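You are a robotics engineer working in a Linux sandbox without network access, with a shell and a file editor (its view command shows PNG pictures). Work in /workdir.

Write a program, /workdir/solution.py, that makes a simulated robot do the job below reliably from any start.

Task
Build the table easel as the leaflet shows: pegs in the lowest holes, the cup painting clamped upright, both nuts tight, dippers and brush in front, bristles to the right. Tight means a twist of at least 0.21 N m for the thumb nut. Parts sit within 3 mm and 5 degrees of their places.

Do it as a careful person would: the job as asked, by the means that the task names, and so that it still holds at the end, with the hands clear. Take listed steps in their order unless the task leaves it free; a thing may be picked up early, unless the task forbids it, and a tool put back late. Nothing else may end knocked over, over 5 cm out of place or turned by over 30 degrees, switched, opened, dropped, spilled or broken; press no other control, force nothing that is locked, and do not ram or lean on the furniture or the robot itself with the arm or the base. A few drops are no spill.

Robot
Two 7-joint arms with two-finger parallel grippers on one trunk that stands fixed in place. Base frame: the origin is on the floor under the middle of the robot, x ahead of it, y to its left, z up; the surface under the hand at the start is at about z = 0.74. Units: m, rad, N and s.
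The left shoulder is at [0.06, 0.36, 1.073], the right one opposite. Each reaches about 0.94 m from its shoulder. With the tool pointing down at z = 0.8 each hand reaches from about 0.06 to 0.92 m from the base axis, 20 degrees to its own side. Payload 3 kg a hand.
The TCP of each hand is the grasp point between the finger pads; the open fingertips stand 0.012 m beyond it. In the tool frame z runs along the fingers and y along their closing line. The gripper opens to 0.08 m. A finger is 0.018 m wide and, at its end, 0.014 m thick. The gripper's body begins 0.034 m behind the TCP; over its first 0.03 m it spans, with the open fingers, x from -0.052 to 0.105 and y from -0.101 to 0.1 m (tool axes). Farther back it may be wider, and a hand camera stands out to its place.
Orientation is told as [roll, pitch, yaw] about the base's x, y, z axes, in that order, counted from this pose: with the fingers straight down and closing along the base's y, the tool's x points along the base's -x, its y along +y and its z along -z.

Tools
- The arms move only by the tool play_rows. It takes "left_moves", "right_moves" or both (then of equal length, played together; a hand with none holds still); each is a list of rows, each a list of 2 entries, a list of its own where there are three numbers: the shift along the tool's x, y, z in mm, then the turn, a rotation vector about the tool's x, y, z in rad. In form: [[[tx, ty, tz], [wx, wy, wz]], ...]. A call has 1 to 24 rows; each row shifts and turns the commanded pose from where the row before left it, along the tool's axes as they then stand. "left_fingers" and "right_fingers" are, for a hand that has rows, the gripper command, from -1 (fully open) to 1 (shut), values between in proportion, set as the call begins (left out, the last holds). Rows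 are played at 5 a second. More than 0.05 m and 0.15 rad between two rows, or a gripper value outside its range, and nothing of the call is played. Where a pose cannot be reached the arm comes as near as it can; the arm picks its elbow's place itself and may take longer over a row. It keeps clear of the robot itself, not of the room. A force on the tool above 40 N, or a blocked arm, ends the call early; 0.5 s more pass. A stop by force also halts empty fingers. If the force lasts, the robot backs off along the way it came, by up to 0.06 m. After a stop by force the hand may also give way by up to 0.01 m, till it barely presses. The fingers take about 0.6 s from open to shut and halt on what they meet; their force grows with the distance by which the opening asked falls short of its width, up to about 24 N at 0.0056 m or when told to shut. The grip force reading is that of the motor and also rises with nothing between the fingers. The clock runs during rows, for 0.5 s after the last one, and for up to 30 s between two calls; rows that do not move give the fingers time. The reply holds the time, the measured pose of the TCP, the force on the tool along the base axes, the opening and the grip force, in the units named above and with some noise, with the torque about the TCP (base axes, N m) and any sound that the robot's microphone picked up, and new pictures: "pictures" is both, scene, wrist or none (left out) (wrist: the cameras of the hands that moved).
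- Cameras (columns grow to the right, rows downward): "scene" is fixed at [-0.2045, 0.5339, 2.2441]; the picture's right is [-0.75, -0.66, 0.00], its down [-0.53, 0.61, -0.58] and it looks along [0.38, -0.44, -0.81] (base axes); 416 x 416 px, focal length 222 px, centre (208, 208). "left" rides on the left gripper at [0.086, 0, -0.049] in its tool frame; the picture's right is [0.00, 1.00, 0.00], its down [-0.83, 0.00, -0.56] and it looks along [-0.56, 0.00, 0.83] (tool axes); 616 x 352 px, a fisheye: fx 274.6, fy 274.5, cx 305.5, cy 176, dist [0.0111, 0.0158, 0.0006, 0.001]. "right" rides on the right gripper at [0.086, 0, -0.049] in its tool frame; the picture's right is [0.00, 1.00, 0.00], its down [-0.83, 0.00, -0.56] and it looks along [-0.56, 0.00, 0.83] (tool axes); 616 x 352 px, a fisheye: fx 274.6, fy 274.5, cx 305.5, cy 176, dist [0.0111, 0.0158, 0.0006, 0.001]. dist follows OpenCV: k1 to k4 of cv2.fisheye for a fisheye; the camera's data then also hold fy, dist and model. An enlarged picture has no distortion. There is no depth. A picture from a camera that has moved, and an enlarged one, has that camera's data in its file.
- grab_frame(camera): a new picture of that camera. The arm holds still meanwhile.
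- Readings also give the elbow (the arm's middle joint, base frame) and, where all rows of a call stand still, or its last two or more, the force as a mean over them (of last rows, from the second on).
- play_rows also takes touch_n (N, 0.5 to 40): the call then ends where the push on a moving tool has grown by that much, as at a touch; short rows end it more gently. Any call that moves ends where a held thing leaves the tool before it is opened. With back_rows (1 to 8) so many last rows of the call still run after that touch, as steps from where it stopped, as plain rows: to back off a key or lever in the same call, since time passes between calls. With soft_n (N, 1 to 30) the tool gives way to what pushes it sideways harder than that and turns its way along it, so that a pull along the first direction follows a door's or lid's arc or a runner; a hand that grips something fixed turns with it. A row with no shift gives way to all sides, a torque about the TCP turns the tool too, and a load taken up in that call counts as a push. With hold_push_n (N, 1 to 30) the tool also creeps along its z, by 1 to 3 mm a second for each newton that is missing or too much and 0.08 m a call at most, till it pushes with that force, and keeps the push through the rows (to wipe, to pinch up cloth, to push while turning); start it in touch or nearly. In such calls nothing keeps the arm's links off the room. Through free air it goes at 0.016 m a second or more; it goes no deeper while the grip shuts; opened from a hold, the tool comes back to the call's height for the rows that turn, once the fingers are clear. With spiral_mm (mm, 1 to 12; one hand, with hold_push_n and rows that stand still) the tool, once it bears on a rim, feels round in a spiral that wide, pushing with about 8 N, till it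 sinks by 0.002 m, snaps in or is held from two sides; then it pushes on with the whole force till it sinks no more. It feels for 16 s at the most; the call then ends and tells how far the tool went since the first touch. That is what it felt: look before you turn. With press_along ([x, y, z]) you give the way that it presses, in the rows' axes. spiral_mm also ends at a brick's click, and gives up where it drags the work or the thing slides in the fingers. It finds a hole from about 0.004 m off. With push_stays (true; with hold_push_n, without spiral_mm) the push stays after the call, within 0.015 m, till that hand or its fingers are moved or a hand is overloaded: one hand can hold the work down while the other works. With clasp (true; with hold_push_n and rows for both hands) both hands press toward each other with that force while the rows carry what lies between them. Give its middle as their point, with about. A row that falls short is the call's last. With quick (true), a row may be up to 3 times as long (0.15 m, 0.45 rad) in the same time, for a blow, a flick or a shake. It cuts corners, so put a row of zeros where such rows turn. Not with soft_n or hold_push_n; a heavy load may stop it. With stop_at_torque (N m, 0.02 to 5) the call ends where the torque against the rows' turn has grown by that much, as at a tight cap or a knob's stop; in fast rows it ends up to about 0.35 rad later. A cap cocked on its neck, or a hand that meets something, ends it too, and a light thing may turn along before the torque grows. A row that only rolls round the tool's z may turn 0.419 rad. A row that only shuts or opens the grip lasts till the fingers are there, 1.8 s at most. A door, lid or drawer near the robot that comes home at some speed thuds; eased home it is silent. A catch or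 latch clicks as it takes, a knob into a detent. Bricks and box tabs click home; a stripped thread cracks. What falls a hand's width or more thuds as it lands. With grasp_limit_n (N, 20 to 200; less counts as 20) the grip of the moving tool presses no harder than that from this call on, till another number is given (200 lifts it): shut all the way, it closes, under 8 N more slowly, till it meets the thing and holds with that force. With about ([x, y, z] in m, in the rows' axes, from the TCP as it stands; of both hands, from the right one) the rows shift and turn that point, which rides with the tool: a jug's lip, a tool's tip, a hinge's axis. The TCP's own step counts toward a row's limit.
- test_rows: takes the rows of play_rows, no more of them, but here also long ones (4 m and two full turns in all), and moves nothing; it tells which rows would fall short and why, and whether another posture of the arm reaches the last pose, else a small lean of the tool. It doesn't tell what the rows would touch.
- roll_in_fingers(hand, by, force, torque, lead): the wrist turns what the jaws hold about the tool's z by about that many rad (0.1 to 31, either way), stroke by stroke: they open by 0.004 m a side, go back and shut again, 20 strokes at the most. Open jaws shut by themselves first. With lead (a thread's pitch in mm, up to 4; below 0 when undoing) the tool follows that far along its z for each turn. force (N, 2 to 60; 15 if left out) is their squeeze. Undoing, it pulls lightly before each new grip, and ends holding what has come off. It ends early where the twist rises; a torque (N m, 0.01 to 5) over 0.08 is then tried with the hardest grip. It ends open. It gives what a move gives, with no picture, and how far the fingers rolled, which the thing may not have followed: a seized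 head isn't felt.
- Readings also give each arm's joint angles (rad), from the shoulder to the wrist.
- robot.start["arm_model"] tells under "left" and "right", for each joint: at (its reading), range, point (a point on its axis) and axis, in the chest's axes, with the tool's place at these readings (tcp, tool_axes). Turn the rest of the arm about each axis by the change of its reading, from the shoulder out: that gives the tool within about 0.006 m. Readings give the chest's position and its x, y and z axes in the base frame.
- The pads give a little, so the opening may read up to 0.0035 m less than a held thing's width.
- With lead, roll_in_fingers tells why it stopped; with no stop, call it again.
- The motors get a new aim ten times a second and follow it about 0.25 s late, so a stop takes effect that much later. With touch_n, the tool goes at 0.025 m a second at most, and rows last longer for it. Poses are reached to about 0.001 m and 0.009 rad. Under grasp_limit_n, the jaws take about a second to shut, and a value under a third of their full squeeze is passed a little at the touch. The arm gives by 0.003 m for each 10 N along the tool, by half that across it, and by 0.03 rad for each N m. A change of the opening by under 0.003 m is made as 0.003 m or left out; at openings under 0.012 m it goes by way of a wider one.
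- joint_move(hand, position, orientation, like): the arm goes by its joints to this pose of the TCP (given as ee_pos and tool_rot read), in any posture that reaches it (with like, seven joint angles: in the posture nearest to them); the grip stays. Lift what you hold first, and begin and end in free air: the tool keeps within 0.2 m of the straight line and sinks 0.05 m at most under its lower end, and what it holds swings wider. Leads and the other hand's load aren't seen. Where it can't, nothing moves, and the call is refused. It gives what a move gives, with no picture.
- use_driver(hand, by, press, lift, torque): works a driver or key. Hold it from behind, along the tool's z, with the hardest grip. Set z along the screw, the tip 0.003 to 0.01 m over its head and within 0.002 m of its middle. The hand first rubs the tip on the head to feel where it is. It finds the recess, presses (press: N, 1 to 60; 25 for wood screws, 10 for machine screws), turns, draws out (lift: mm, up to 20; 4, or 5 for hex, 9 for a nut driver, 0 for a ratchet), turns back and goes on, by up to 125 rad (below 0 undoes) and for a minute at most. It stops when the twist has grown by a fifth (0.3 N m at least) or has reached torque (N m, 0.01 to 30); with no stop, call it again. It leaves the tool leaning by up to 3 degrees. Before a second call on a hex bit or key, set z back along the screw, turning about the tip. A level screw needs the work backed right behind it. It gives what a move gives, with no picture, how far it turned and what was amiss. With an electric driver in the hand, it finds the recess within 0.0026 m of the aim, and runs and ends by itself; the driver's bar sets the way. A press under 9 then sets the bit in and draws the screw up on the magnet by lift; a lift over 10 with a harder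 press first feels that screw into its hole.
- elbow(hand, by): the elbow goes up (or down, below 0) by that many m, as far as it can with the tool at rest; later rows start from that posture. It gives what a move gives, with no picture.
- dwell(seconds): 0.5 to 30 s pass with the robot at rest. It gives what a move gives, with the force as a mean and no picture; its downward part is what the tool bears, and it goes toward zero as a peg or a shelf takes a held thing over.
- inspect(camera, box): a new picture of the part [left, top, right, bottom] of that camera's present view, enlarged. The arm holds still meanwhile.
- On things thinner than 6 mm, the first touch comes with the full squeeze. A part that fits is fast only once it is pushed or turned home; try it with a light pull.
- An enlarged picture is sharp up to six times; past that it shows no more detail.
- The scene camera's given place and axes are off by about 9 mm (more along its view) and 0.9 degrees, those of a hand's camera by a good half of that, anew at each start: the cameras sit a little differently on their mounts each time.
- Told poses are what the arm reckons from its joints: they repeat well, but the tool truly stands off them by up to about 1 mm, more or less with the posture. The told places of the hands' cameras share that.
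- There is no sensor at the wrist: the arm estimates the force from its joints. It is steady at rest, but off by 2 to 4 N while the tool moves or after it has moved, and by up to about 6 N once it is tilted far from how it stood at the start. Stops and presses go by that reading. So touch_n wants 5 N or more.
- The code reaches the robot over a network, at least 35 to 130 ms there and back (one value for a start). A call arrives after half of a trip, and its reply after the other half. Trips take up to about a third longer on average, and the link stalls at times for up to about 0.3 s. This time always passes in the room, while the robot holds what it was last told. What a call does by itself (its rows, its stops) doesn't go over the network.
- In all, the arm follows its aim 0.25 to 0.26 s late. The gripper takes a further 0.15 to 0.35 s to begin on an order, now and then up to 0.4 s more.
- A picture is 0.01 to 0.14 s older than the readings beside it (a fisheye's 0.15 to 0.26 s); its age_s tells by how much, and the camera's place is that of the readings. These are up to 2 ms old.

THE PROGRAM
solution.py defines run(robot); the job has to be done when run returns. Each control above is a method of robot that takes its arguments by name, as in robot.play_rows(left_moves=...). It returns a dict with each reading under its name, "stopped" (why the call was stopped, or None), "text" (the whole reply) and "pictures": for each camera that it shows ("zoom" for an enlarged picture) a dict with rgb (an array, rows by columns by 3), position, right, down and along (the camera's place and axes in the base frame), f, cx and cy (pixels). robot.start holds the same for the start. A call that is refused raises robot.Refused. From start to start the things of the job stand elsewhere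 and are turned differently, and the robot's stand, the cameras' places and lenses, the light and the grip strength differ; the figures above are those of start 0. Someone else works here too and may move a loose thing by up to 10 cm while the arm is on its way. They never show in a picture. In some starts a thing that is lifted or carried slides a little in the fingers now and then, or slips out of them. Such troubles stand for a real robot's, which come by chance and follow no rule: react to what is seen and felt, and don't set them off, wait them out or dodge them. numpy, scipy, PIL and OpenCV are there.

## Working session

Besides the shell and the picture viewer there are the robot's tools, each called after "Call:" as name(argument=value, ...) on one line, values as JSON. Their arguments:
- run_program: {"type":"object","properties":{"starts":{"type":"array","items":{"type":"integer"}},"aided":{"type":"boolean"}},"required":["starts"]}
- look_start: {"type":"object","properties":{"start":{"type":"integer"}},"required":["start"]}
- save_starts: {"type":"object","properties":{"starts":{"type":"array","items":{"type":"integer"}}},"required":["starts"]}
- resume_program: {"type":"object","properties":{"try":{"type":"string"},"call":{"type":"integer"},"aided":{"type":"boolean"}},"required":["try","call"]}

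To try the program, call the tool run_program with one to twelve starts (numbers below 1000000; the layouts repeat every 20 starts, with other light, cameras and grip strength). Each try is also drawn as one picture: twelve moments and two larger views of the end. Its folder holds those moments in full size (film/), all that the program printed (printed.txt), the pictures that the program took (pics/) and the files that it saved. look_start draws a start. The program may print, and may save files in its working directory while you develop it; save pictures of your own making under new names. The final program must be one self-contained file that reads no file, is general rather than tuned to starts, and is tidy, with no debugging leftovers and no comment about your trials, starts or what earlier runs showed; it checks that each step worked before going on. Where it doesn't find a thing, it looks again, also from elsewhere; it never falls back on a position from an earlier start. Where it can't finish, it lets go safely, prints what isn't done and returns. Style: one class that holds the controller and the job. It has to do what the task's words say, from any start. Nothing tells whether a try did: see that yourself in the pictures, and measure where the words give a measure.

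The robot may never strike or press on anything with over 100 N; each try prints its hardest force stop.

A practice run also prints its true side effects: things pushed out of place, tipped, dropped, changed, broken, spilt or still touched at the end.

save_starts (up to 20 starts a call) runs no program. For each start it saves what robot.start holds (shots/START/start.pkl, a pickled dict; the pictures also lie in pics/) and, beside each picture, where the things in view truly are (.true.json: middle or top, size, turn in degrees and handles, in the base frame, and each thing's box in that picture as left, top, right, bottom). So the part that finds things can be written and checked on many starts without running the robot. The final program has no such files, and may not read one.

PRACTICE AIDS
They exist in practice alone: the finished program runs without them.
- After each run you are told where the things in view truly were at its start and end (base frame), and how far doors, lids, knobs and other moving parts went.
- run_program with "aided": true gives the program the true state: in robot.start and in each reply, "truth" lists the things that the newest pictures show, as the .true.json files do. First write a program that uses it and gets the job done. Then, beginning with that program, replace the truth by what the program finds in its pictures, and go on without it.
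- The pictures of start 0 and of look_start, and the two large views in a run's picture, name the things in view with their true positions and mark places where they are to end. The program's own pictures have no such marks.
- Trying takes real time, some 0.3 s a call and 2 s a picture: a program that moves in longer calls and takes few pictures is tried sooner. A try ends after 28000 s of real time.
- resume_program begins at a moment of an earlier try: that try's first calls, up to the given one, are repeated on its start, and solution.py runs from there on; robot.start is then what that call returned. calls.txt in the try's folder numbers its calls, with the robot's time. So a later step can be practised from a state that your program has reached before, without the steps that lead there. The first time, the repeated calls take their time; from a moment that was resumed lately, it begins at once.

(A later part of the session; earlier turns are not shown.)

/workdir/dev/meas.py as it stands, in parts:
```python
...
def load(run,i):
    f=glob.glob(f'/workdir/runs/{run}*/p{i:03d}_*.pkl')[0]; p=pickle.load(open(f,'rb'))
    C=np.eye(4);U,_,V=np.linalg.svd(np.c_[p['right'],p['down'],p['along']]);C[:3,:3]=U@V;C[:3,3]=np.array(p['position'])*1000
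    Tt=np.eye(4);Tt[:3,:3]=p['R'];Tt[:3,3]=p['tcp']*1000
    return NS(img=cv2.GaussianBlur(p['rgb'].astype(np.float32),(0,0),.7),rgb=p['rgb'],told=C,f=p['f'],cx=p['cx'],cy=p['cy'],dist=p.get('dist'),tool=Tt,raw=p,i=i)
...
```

Call:
run_program(starts=[16])

```text
start 16: the program crashed; ended at 82 s after 35 calls; force stops 0; side effects: none; picture: runs/010_start16/film.png
truly, at the start (base frame, m): easel foot middle [0.696, -0.136, 0.771], turned -24.0 degrees; easel upright middle [0.894, 0.259, 0.877], turned -95.0 degrees; ledge peg middle [0.773, -0.292, 0.768], turned -95.0 degrees; thick washer middle [0.761, -0.422, 0.763], turned -95.0 degrees; small steel dipper middle [0.677, -0.415, 0.767], turned -95.0 degrees; easel upright middle [0.886, 0.16, 0.877], turned -95.0 degrees; ledge peg middle [0.768, -0.352, 0.768], turned -95.0 degrees; thick washer middle [0.756, -0.482, 0.763], turned -95.0 degrees; small steel dipper middle [0.672, -0.474, 0.767], turned -95.0 degrees; dark easel ledge middle [0.615, 0.301, 0.761], turned 87.0 degrees; small cup painting middle [0.849, -0.399, 0.817], turned -95.0 degrees; easel clamp bar middle [0.749, 0.273, 0.761], turned 81.0 degrees; easel head rail middle [0.822, 0.2, 0.758], turned -95.0 degrees; black study brush middle [0.6, -0.368, 0.768], turned -95.0 degrees; thumb nut middle [0.688, -0.285, 0.76], turned -95.0 degrees; thumb nut middle [0.683, -0.345, 0.76], turned -95.0 degrees
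truly, at the end (base frame, m): easel foot middle [0.696, -0.136, 0.771], turned -24.0 degrees; easel upright middle [0.894, 0.259, 0.877], turned -95.0 degrees; ledge peg middle [0.773, -0.292, 0.768], turned -95.0 degrees; thick washer middle [0.761, -0.422, 0.763], turned -95.0 degrees; small steel dipper middle [0.677, -0.415, 0.767], turned -95.0 degrees; easel upright middle [0.886, 0.16, 0.877], turned -95.0 degrees; ledge peg middle [0.768, -0.352, 0.768], turned -95.0 degrees; thick washer middle [0.756, -0.482, 0.763], turned -95.0 degrees; small steel dipper middle [0.672, -0.474, 0.767], turned -95.0 degrees; dark easel ledge middle [0.615, 0.301, 0.761], turned 87.0 degrees; small cup painting middle [0.849, -0.399, 0.817], turned -95.0 degrees; easel clamp bar middle [0.749, 0.273, 0.761], turned 81.0 degrees; easel head rail middle [0.822, 0.2, 0.758], turned -95.0 degrees; black study brush middle [0.6, -0.368, 0.768], turned -95.0 degrees; thumb nut middle [0.688, -0.285, 0.76], turned -95.0 degrees; thumb nut middle [0.683, -0.345, 0.76], turned -95.0 degrees
0.16 -0.35 -0.29]
[28] calib left [-1.2  -0.34 12.22] [ 3.24 -2.8  -5.38] tilt [ 0.73  2.39 -1.18] foot [ 695.55 -136.24  751.73] [-0.01  0.01 65.85] res [1.03 0.96 0.72 0.67 0.41 1.4 ]
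[30]    detect [0.69 0.69 0.69 0.39 0.32 0.28]
[30] tray [ 848.73 -398.21  752.  ] [ 0.    0.   -4.75]
[31]    detect [0.89 0.83 0.54 0.46 0.41 0.4 ]
[31] found right nut [ 681.5  -344.77  752.75] [-0.27  0.49 -0.  ]
[31]    detect [0.89 0.83 0.54 0.46 0.41 0.4 ]
[31] found left nut [ 686.15 -285.23  753.09] [-0.2  0.5 -0. ]
[31]    detect [0.73 0.66 0.37 0.3  0.3  0.27]
[31] found right dipper [ 671.77 -474.19  751.54] [ 0.05 -0.45 -0.  ]
[31]    detect [0.73 0.66 0.37 0.3  0.3  0.27]
[31] found left dipper [ 675.67 -414.34  752.37] [-0.21  0.87 -0.  ]
[33]    detect [0.56 0.52 0.51 0.4  0.39 0.36]
[33]    fit v14 LEDGE score 0.52 n 596 change [ 0.    0.11  0.48 -0.06  0.29  0.01]
[33] found ledge [615.42 296.61 762.5 ] [  1.22   2.22 176.91]
[33]    detect [0.81 0.68 0.56 0.53 0.41 0.4 ]
[33]    fit v14 CLAMP score 0.73 n 436 change [ 0.09 -0.02 -0.2   0.02 -0.27  0.02]
[33] found clamp [748.66 273.45 750.69] [ -0.37   0.53 171.3 ]
[33]    detect [0.94 0.72 0.69 0.53 0.51 0.49]
[33] found rail [820.79 200.27 751.26] [  0.08   0.83 175.  ]
[33] === STATE survey robot time 72.6 real 54
[35]    >> play_rows the left forearm leant on something, up to 18 N
[35]    >> play_rows stops so far: 1
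[35]    >> play_rows stopped in row 6 (left hand): the arm was blocked (forearm on something outside); the commanded pose is now the measured one
[35]    STOP stopped in row 6 (left hand): the arm was blocked (forearm on something outside); the commanded pose is now the measured one
Traceback (most recent call last):
  File "solution.py", line 1046, in run
    b.travel('left', ori((450,330,1000),-90,56))
    ~~~~~~~~^^^^^^^^^^^^^^^^^^^^^^^^^^^^^^^^^^^^
  File "solution.py", line 746, in travel
    self.move(hand, poses, 49, **options)
    ~~~~~~~~~^^^^^^^^^^^^^^^^^^^^^^^^^^^^
  File "solution.py", line 663, in move
    raise RuntimeError(f'the {hand} hand did not get there ({stopped or "it fell short"})')
RuntimeError: the left hand did not get there (stopped in row 6 (left hand): the arm was blocked (forearm on something outside); the commanded pose is now the measured one)
```

```bash
cd /workdir; python3 dev/v.py 010 '[12,13,14]' 3 640; ls runs/010_start16/film; cat shots/16/pics/000_left.true.json | python3 -c "
import json,sys
for t in json.load(sys.stdin)['things']: print(t['name'],t['centre'],t['tilt'],t['foot_top_z'])"
```

```text
00_0s.png
01_9s.png
02_15s.png
03_23s.png
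04_30s.png
05_38s.png
06_51s.png
07_58s.png
08_64s.png
09_69s.png
10_81s.png
11_82s.png
easel foot [0.696, -0.136, 0.771] 0 [0.752, 0.791]
easel upright [0.894, 0.259, 0.877] 0 [0.756, 0.999]
ledge peg [0.773, -0.292, 0.768] 93 [0.76, 0.775]
thick washer [0.761, -0.422, 0.763] 0 [0.762, 0.765]
small steel dipper [0.677, -0.415, 0.767] 0 [0.752, 0.782]
easel upright [0.886, 0.16, 0.877] 0 [0.756, 0.999]
ledge peg [0.768, -0.352, 0.768] 93 [0.76, 0.775]
thick washer [0.756, -0.482, 0.763] 0 [0.762, 0.765]
small steel dipper [0.672, -0.474, 0.767] 0 [0.752, 0.782]
dark easel ledge [0.615, 0.301, 0.761] 21 [0.74, 0.782]
small cup painting [0.849, -0.399, 0.817] 0 [0.752, 0.882]
easel clamp bar [0.749, 0.273, 0.761] 0 [0.752, 0.77]
easel head rail [0.822, 0.2, 0.758] 0 [0.752, 0.764]
black study brush [0.6, -0.368, 0.768] 0 [0.764, 0.773]
thumb nut [0.688, -0.285, 0.76] 0 [0.752, 0.768]
thumb nut [0.683, -0.345, 0.76] 0 [0.752, 0.768]
```

View /tmp/a.png

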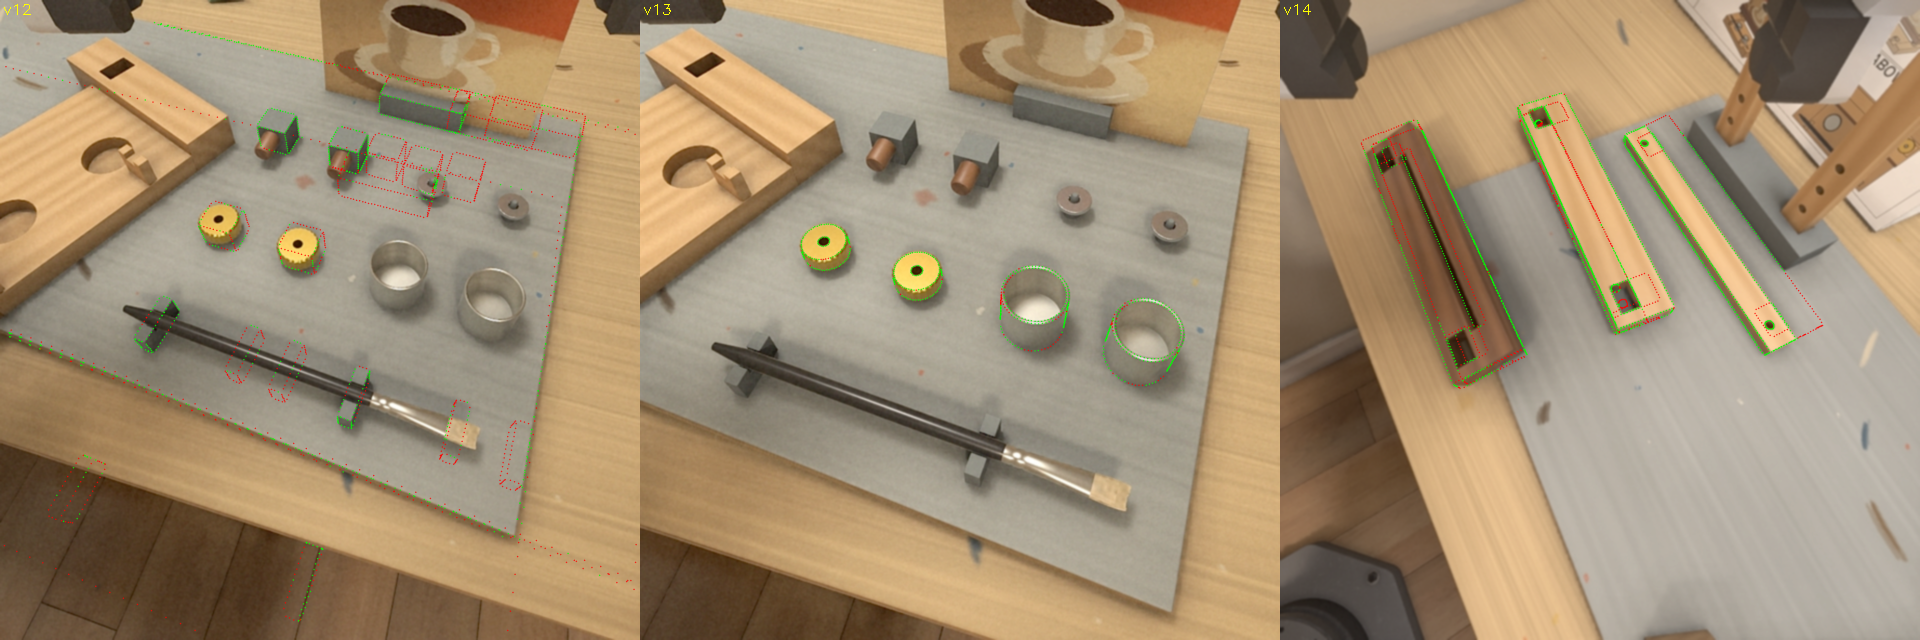

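View /workdir/runs/010_start16/film.png

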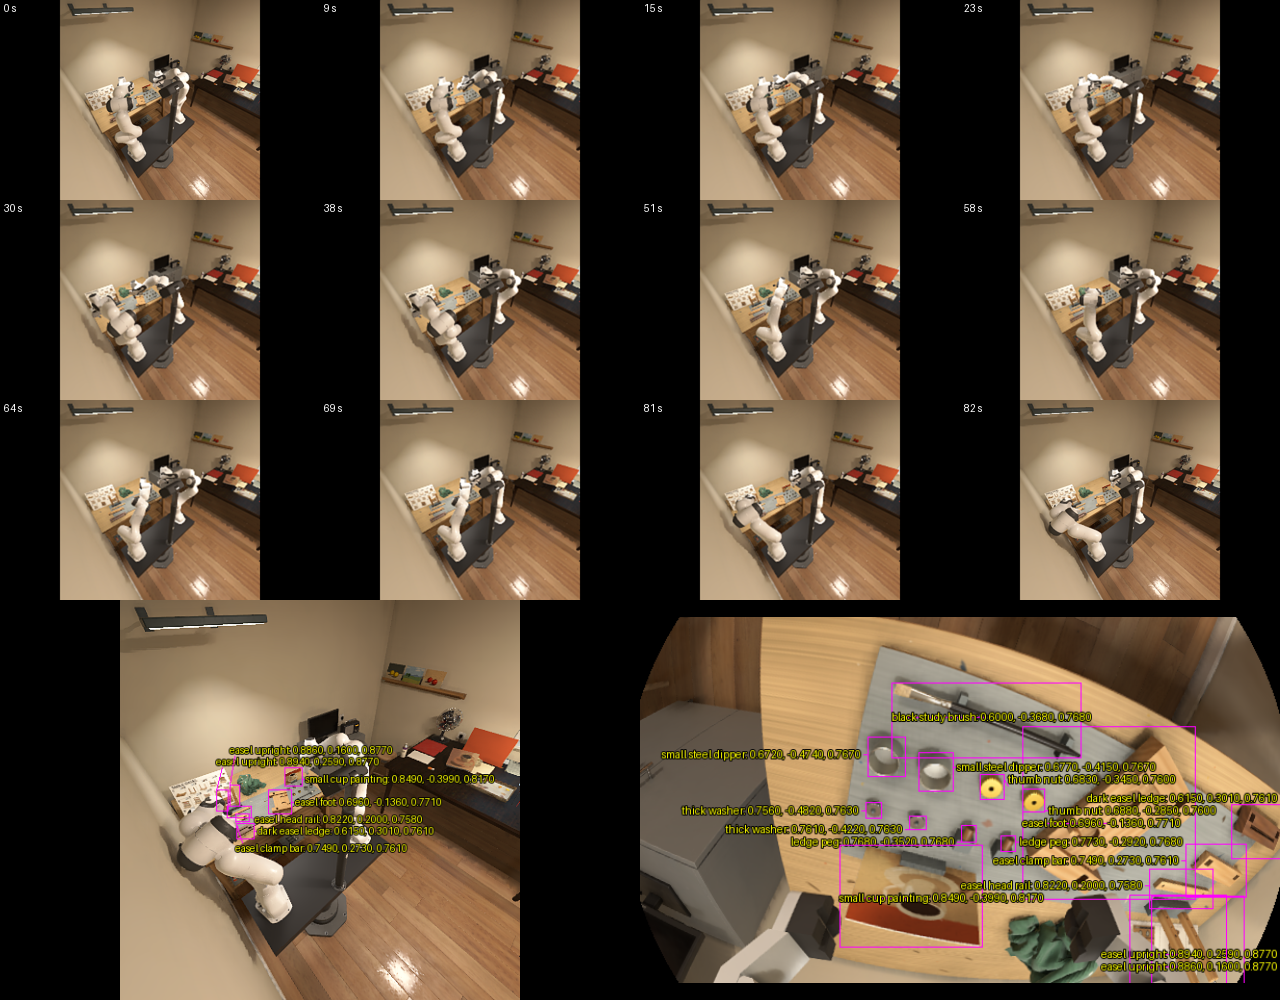

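```bash
cd /workdir; ls; ls src dev runs; wc -l src/*.py dev/*.py; cat dev/build.sh; cat src/00* src/10_geometry.py
```

```text
dev
pics
runs
shots
solution.py
src
start0
dev:
build.sh
e1.py
e2.py
e3.py
e4.py
e5.py
fake.py
meas.py
mk.sh
off.py
sheet.py
tail.py
v.py
x.py
xlib.py

runs:
002_start1
003_start0
004_start0
005_start0
006_start3
007_start0
008_start0
009_start0
010_start16

src:
10_geometry.py
20_parts.py
30_vision.py
31_search.py
35_arm.py
37_kinds.py
50_builder.py
60_plan.py
  160 src/10_geometry.py
   82 src/20_parts.py
  111 src/30_vision.py
   46 src/31_search.py
  113 src/35_arm.py
   74 src/37_kinds.py
  334 src/50_builder.py
   58 src/60_plan.py
   16 dev/e1.py
   30 dev/e2.py
   16 dev/e3.py
   25 dev/e4.py
   23 dev/e5.py
   45 dev/fake.py
  113 dev/meas.py
   35 dev/off.py
   18 dev/sheet.py
   60 dev/tail.py
   24 dev/v.py
   15 dev/x.py
   61 dev/xlib.py
 1459 total
#!/bin/bash
# build.sh            -> clean final file;  build.sh X.py -> with dev tail and X.py
cd /workdir
python3 - "$@" <<'P'
import glob,sys
parts={f:open(f).read() for f in sorted(glob.glob('src/*.py'))}
more=''.join(v for f,v in parts.items() if f.startswith('src/6'))
s=''.join(v for f,v in parts.items() if not f.startswith('src/6')).replace('#MORE#\n',more)
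import re
s=re.sub(r'\n+(# -{60,} )',r'\n\n\n\1',s)
if len(sys.argv)>1: s+=open('dev/tail.py').read()+open('dev/'+sys.argv[1]).read()
open('solution.py','w').write(s); compile(s,'solution.py','exec')
P
import itertools
import time
from types import SimpleNamespace as Record

import cv2
import numpy as np
from scipy.ndimage import maximum_filter1d
from scipy.optimize import least_squares
from scipy.spatial.transform import Rotation

X, Y, Z = np.eye(3)


# ---------------------------------------------------------------- poses (4 x 4, mm)

def frame(position=(0, 0, 0), turn=(0, 0, 0)):
    """A pose from a position and a rotation vector or matrix."""
    pose = np.eye(4)
    pose[:3, :3] = turn if np.ndim(turn) == 2 else Rotation.from_rotvec(turn).as_matrix()
    pose[:3, 3] = position
    return pose


def shift(x=0.0, y=0.0, z=0.0):
    return frame((x, y, z))


def spin(axis, degrees):
    return frame(turn=axis * np.radians(degrees))


def nudge(six):
    return frame(six[:3], six[3:])


def as_six(pose):
    return np.r_[pose[:3, 3], Rotation.from_matrix(pose[:3, :3]).as_rotvec()]


def inverse(pose):
    return frame(-pose[:3, :3].T @ pose[:3, 3], pose[:3, :3].T)


def adjoint(pose):
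    """Turns a small motion in the pose's axes into the same motion in its parent's."""
    turn = pose[:3, :3]
    return np.block([[turn, np.cross(pose[:3, 3], turn.T).T], [np.zeros((3, 3)), turn]])


def carry(pose, points):
    return np.asarray(points, float) @ pose[:3, :3].T + pose[:3, 3]


def moved(pose, by):
    """The pose shifted along the base axes."""
    return frame(by) @ pose


def unit(vectors):
    return vectors / (np.linalg.norm(vectors, axis=-1, keepdims=True) + 1e-12)


def heading(pose):
    """Yaw in degrees, read from the pose's y axis."""
    return np.degrees(np.arctan2(-pose[0, 1], pose[1, 1]))


def angle(a, b):
    return np.degrees(np.arccos(np.clip(unit(a) @ unit(b), -1, 1)))


def wrapped(degrees):
    return (degrees + 180) % 360 - 180


def spread(mm, degrees):
    """Standard deviations of a pose along and about its own axes."""
    return np.r_[np.broadcast_to(mm, 3), np.radians(np.broadcast_to(degrees, 3))]


# ---------------------------------------------------------------- shapes

def box(x0, x1, y0, y1, z0, z1):
    return np.sort(np.array([[x0, y0, z0], [x1, y1, z1]], float), axis=0)


def corners(block):
    return np.array(list(itertools.product(*block.T)))


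def within(points, blocks):
    blocks = np.reshape(blocks, (-1, 2, 3))
    return ((points[:, None] > blocks[:, 0]) & (points[:, None] < blocks[:, 1])).all(2).any(1)


def hidden(points, eye, blocks):
    """Which points have one of the blocks between them and the eye."""
    ray = eye - points
    ray = np.where(np.abs(ray) < 1e-9, 1e-9, ray)[:, None]
    a, b = (blocks[:, 0] + 0.1 - points[:, None]) / ray, (blocks[:, 1] - 0.1 - points[:, None]) / ray
    enter, leave = np.minimum(a, b).max(2), np.maximum(a, b).min(2)
    return ((leave > np.maximum(enter, 0)) & (enter < 1)).any(1)


def line(start, end, step, normals=((0, 0, 0), (0, 0, 0))):
    """Edge samples: rows of point, tangent and the normals of the two faces that meet there."""
    start, end = np.array(start, float), np.array(end, float)
    count = max(2, int(np.linalg.norm(end - start) / step))
    points = np.linspace(start, end, count + 2)[1:-1]
    return np.stack(np.broadcast_arrays(points, unit(end - start), *np.array(normals, float)), 1)


def ring(centre, radius, face, wall=False, count=40):
    """Samples of a circle that is seen from the side `face`; with `wall` also from outside."""
    face = np.array(face, float)
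    turn = np.linspace(0, 2 * np.pi, count, endpoint=False)[:, None]
    out = np.cos(turn) * np.roll(face, 1) + np.sin(turn) * np.roll(face, 2)
    return np.stack(np.broadcast_arrays(centre + radius * out, np.cross(face, out), face,
                                        out if wall else face), 1)


def block_edges(blocks, cuts=(), step=2.5):
    """Samples of the creases of a body made of blocks with blocks cut out of it."""
    samples = []
    for block, axis, i, j in itertools.product([*blocks, *cuts], range(3), (0, 1), (0, 1)):
        ends = block.copy()
        ends[:, (axis + 1) % 3], ends[:, (axis + 2) % 3] = block[i, (axis + 1) % 3], block[j, (axis + 2) % 3]
        samples.append(line(*ends, step))
    samples = np.vstack(samples)
    filled = 0
    for a, b in itertools.product((-0.05, 0.05), repeat=2):
        probe = samples[:, 0] + a * np.roll(samples[:, 1], 1, 1) + b * np.roll(samples[:, 1], 2, 1)
        filled = filled + (within(probe, blocks) & ~within(probe, cuts))
    return samples[filled % 2 == 1]


def shape(blocks, edges, rods=(), opaque=None):
    """blocks: room taken; edges: samples; rods: (start, end, radius), seen by their outlines;
    opaque: the blocks that hide the shape's own edges."""
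    blocks = np.reshape(blocks, (-1, 2, 3))
    bounds = np.array([blocks[:, 0].min(0), blocks[:, 1].max(0)])
    return Record(blocks=blocks, edges=np.vstack(edges), rods=list(rods), bounds=bounds,
                  opaque=blocks if opaque is None else np.reshape(opaque, (-1, 2, 3)))


def seen_edges(model, eye):
    """Points and tangents of the model's edges that can be seen from the eye (model axes)."""
    edges = model.edges
    facing = np.einsum('nij,nj->ni', edges[:, 2:], unit(eye - edges[:, 0]))
    edges = [edges[(facing.max(1) > 0.05) | ~edges[:, 2].any(1)]]
    for start, end, radius in model.rods:
        along = unit(np.subtract(end, start))
        towards = eye - start - along * ((eye - start) @ along)
        near = min(radius / np.linalg.norm(towards), 1)
        for side in (-1, 1):
            out = radius * (unit(towards) * near + side * np.cross(along, unit(towards)) * np.sqrt(1 - near ** 2))
            edges.append(line(start + out, end + out, max(0.7, np.linalg.norm(np.subtract(end, start)) / 40)))
    edges = np.vstack(edges)
    edges = edges[~hidden(edges[:, 0], eye, model.opaque)]
    return edges[:, 0], edges[:, 1]cat: 'src/00*': No such file or directory
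```

```bash
cd /workdir; cat src/20_parts.py src/30_vision.py src/31_search.py
```

```text
# ---------------------------------------------------------------- the kit
# Part axes are the easel's: x to the back, y to the left, z up, origin under the middle.

def post(radius, z0, z1):
    return box(-radius, radius, -radius, radius, z0, z1)


def make_foot():
    blocks = [box(-80, 80, 80, 120, 0, 30), box(-80, 80, -80, -120, 0, 30), box(-80, 50, -80, 80, 0, 18),
              box(-79, -55, 68, 76, 18, 39), box(-79, -55, -49, -41, 18, 39)]
    cuts = [box(26.75, 43.25, side * 87.75, side * 112.25, 4, 30) for side in (1, -1)]
    cuts += [box(-72.3, -61.7, y - 4, y + 4, 34, 39) for y in (72, -45)]
    return shape(blocks, [block_edges(blocks, cuts)] + [ring((-30, y, 18), 18.9, Z) for y in (40, -40)])


def make_upright():
    wood = box(-8, 8, -12, 12, 0, 215)
    edges = block_edges([wood])
    holes = [ring((8 * side, 0, z), 3.9, side * X, count=24) for side in (1, -1) for z in (45, 70, 95)]
    return shape([wood, post(3, 215, 243)], [edges[edges[:, 0, 2] < 210], *holes],
                 rods=[(216 * Z, 241 * Z, 2.9)], opaque=[wood])


def make_bar(width, height, holes_at, groove):
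    body = box(-width / 2, width / 2, -122, 122, 0, height)
    holes = [box(holes_at - 8.55, holes_at + 8.55, side * 87.45, side * 112.55, 0, height) for side in (1, -1)]
    return shape([body], [block_edges([body], holes + [groove])])


def make_rail():
    body = box(-12, 12, -118, 118, 0, 12)
    holes = [ring((0, y, 6 + 6 * side), 3.5, side * Z, count=24) for y in (100, -100) for side in (1, -1)]
    return shape([body], [block_edges([body]), *holes])


def make_painting():
    body = box(-2, 2, -90, 90, 0, 130)
    return shape([body], [block_edges([body])])


def make_peg():
    return shape([box(-20, 0, -7, 7, -7, 7), box(0, 18, -4, 4, -4, 4)],
                 [ring((-20, 0, 0), 6, -X), ring((0, 0, 0), 7, X, True), ring((18, 0, 0), 3, X, True)],
                 rods=[(-19 * X, -1 * X, 7), (1 * X, 17 * X, 4)], opaque=[box(-20, 0, -5, 5, -5, 5)])


def make_washer():
    return shape([post(11, 0, 3)], [ring(3 * Z, 11, Z, True, 60), ring(0 * Z, 11, -Z, True, 60),
                                    ring(3 * Z, 3.6, Z, count=20)], opaque=[])


def make_nut():
    return shape([post(14, 6, 16), post(8, 0, 6)],
                 [ring(16 * Z, 13, Z, True, 60), ring(6 * Z, 13.6, -Z, True, 60), ring(16 * Z, 3.4, Z, count=20)],
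                 rods=[(7 * Z, 15 * Z, 13.8)], opaque=[])


def make_dipper():
    return shape([post(18, 0, 30)], [ring(30 * Z, 18, Z, True, 60), ring(30 * Z, 16.5, Z, count=60),
                                     ring(0 * Z, 18, -Z, True, 60)], rods=[(Z, 29 * Z, 18)], opaque=[])


def make_brush():
    ends = [line((-5, -110, 0), (5, -110, 0), 1), line((-4, -52, 4), (4, -52, 4), 1),
            line((-5, -94, 2), (5, -94, 2), 1), line((-2, 110, 0), (2, 110, 0), 1)]
    return shape([box(-5.5, 5.5, -110, 110, -4.5, 4.5)], ends, opaque=[],
                 rods=[(-50 * Y, 20 * Y, 4.5), (20 * Y, 90 * Y, 4.5)])


def make_tray():
    """The mat and the holders on it; the origin lies on the mat under the painting."""
    mat = box(-285, 35, -130, 730, -12, 0)
    holders = [box(-14, 14, -35, 35, 0, 21.5), box(-30, 10, 530, 690, 0, 28),
               *(box(-85, -63, y - 12, y + 12, 0, 24) for y in (40, 100)),
               *(box(-265, -235, y - 4, y + 4, 0, 17) for y in (100, -30))]
    return shape([mat, *holders], [block_edges([mat], step=8), block_edges(holders)])


FOOT, UPRIGHT, PEG, PAINTING, RAIL = make_foot(), make_upright(), make_peg(), make_painting(), make_rail()
LEDGE = make_bar(54, 22, 11, box(-10.5, -1.5, -92.5, 92.5, 14, 22))
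CLAMP = make_bar(49, 18, 8.5, box(-13, -4, -122, 122, 0, 6))
WASHER, NUT, DIPPER, BRUSH, TRAY = make_washer(), make_nut(), make_dipper(), make_brush(), make_tray()
# ---------------------------------------------------------------- pictures

def project(view, points):
    """Pixels of points given in the camera's axes."""
    if view.dist is None:
        flat = points[..., :2] / np.maximum(points[..., 2:], 1e-3)
    else:
        radius = np.linalg.norm(points[..., :2], axis=-1, keepdims=True) + 1e-9
        off_axis = np.arctan2(radius, points[..., 2:])
        flat = points[..., :2] / radius * off_axis * np.polyval([*view.dist[::-1], 1], off_axis ** 2)
    return flat * view.f + view.centre


def in_picture(view, pixels, border=3):
    return ((pixels > border) & (pixels < np.array(view.image.shape[1::-1]) - 1 - border)).all(-1)


def sample(image, pixels):
    pixels = pixels.astype(np.float32)
    return cv2.remap(image, pixels[..., 0], pixels[..., 1], cv2.INTER_LINEAR, borderMode=cv2.BORDER_REPLICATE)


def outline(model, pose, view, cover):
    """The model's edges in a view: pixels, normals, and how far a change of pose moves each.
    cover: (pose, blocks) of what may stand in front."""
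    eye = view.camera[:3, 3]
    points, tangents = seen_edges(model, carry(inverse(pose), eye))
    to_camera = inverse(view.camera) @ pose
    free = in_picture(view, project(view, carry(to_camera, points))) & (carry(to_camera, points)[:, 2] > 10)
    for place, blocks in [view.hand, *cover]:
        free &= ~hidden(carry(inverse(place) @ pose, points), carry(inverse(place), eye), blocks)
    points, tangents = points[free], tangents[free]
    pixels = project(view, carry(to_camera, points))

    def flow(motion):
        return (project(view, carry(to_camera, points + 1e-3 * motion)) - pixels) / 1e-3

    normals = unit(flow(tangents))[:, ::-1] * (1, -1)
    motions = [X, Y, Z] + [np.cross(axis, points) for axis in (X, Y, Z)]
    return pixels, normals, np.stack([(flow(motion) * normals).sum(1) for motion in motions], 1)


def edge_profile(view, pixels, normals, reach):
    """Edge strength (0 to 1) at the crests along each normal, in half pixels from -reach to reach,
    and the exact offset of each crest."""
    steps = np.arange(-2 * reach - 2, 2 * reach + 3) / 2
    across = pixels[:, None] + normals[:, None] * steps[:, None]
    colour = np.mean([sample(view.image, across + k * (normals[:, None, ::-1] * (1, -1))) for k in (-2, -1, 0, 1, 2)], 0)
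    slope = np.linalg.norm(colour[:, 2:] - colour[:, :-2], axis=2)
    before, here, after = slope[:, :-2], slope[:, 1:-1], slope[:, 2:]
    crest = (here >= before) & (here > after) & (here > 0.45 * maximum_filter1d(here, 11, axis=1))
    offset = steps[2:-2] + 0.25 * (before - after) / np.minimum(before - 2 * here + after, -1e-6)
    return np.where(crest, here ** 2 / (here ** 2 + view.grain ** 2), 0), offset


def widened(strength, offset, width):
    """For each place along the normals: the support of the best crest nearby, and where that lies."""
    count = strength.shape[1]
    support, target = np.zeros_like(strength), np.zeros_like(strength)
    for k in range(-min(int(5 * width), count - 1), min(int(5 * width), count - 1) + 1):
        to, source = slice(max(0, -k), count - max(0, k)), slice(max(0, k), count - max(0, -k))
        value = strength[:, source] * np.exp(-0.5 * (k / 2 / width) ** 2)
        better = value > support[:, to]
        support[:, to][better], target[:, to][better] = value[better], offset[:, source][better]
    return support, target


def fit(model, guess, views, doubt, cover=(), search=True):
    """Lay the model on the edges in the views. guess and doubt (see spread) are the prior.
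    Gives the pose, the share of its edges that were found, their count, and the pose's information."""
    rng = np.random.default_rng(0)
    state, prior = np.zeros(6), np.diag(1 / doubt ** 2)
    result = Record(pose=guess, score=0.0, count=0, information=prior)
    for stage in range(0 if search else 2, 5):
        parts = [(view, *outline(model, guess @ nudge(state), view, cover)) for view in views]
        parts = [part for part in parts if len(part[1])]
        if sum(len(part[1]) for part in parts) < 12:
            return result
        if stage < 2:
            thin = max(1, sum(len(part[1]) for part in parts) // 300)
            parts = [(view, *(column[::thin] for column in rest)) for view, *rest in parts]
        gain = np.vstack([part[3] for part in parts])
        scatter = np.percentile(np.linalg.norm(gain * doubt, axis=1), 80)
        reach = int(np.clip((2.5, 0.8, 0, 0, 0)[stage] * scatter, 5, 90))
        strength, offset = map(np.vstack, zip(*(edge_profile(*part[:3], reach) for part in parts)))
        rows = np.arange(len(gain))

        def look_up(tables, changes):
            place = np.rint(2 * (changes @ gain.T + reach)).astype(int)
            inside = (place >= 0) & (place <= 4 * reach)
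            return [table[rows, np.clip(place, 0, 4 * reach)] * inside for table in tables]

        def merit(support, changes):
            return look_up([support], changes)[0].mean(1) - 0.004 * (((state + changes) / doubt) ** 2).sum(1)

        changes, widths = np.zeros((1, 6)), [1.5, 1.0] if stage == 2 else [0.8]
        if stage < 2:
            widths = np.geomspace(max(1.5, reach / 10), 1.0, 4)
            changes = np.vstack([changes, rng.normal(size=(4000, 6)) * doubt * (1.1, 0.35)[stage]])
        for width, keep in zip(widths, (150, 60, 20, 8)):
            support, target = widened(strength, offset, width)
            changes = changes[np.argsort(-merit(support, changes))[:keep]]
            for _ in range(3):
                weight, aim = look_up([support, target], changes)
                weight = weight / width ** 2
                information = np.einsum('hn,ni,nj->hij', weight, gain, gain, optimize=True) + prior
                changes = np.linalg.solve(information, ((weight * aim) @ gain - prior @ state)[..., None])[..., 0]
        best = np.argmax(merit(support, changes))
        state = state + changes[best]
    found = look_up([support], changes)[0][best]
    return Record(pose=guess @ nudge(state), score=found.mean(), count=len(found), information=information[best])


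def edge_maps(view, low, size, cell, height, slack):
    """Seen from above on a level at that height: where edges of each of 8 directions run."""
    grid = np.stack(np.broadcast_arrays(*np.meshgrid(*(low[i] + cell * np.arange(size[i]) for i in (0, 1)),
                                                     indexing='ij'), height), -1)
    pixels = project(view, carry(inverse(view.camera), grid))
    plan = cv2.GaussianBlur(sample(view.image, pixels), (0, 0), 0.7)
    dx, dy = np.gradient(plan, axis=(0, 1))
    cosine, sine = (dx * dx - dy * dy).sum(2), 2 * (dx * dy).sum(2)
    power = np.hypot(cosine, sine) + (0.6 * view.grain) ** 2
    seen, maps = in_picture(view, pixels), []
    for twice in np.arange(8) * np.pi / 4:
        match = np.clip(-(cosine * np.cos(twice) + sine * np.sin(twice)) / power, 0, 1) ** 3
        match = cv2.dilate(match.astype(np.float32), np.ones((slack, slack)))
        maps.append(np.where(seen, match - 0.5 * cv2.blur(match, (15, 15)), 0.15).astype(np.float32))
    return maps


def search(model, rest, yaws, view, centre, reach, count=6):
    """Likely poses of a model that lies as `rest`, turned by one of the yaws, within reach (x, y) of centre."""
    radius = np.linalg.norm(carry(rest, corners(model.bounds))[:, :2], axis=1).max()
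    cell = 2.0 if radius > 60 else 0.8
    rim, span = int(radius / cell) + 2, (np.broadcast_to(reach, 2) / cell).astype(int) * 2
    low, maps = centre[:2] - (span / 2 + rim) * cell, {}
    best, best_yaw = np.zeros(span // 2, np.float32), np.zeros(span // 2)
    for yaw in yaws:
        pose = spin(Z, yaw) @ rest
        points, tangents = seen_edges(model, carry(inverse(moved(pose, centre * (1, 1, 0))), view.camera[:3, 3]))
        points, tangents = carry(pose, points), tangents @ pose[:3, :3].T
        level = np.flatnonzero(np.abs(tangents[:, 2]) < 0.5)
        level = level[np.linspace(0, len(level) - 1, min(len(level), 160)).astype(int)]
        total = np.zeros_like(best)
        for (x, y, z), tangent in zip(points[level], tangents[level]):
            layer = round(z / (2 * cell)) * 2 * cell
            if layer not in maps:
                maps[layer] = edge_maps(view, low, span + 2 * rim, cell, layer, 3)
            i, j = rim + round(x / cell), rim + round(y / cell)
            direction = round(np.arctan2(tangent[1], tangent[0]) * 8 / np.pi) % 8
            total += maps[layer][direction][i:i + span[0]:2, j:j + span[1]:2]
        total /= max(len(level), 1)
        best_yaw[total > best] = yaw
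        best = np.maximum(best, total)
    peaks = np.argwhere(best == cv2.dilate(best, np.ones((5, 5))))
    peaks = peaks[np.argsort(-best[tuple(peaks.T)])[:count]]
    return [shift(*(low + (rim + 2 * peak) * cell)) @ spin(Z, best_yaw[tuple(peak)]) @ rest for peak in peaks]
```

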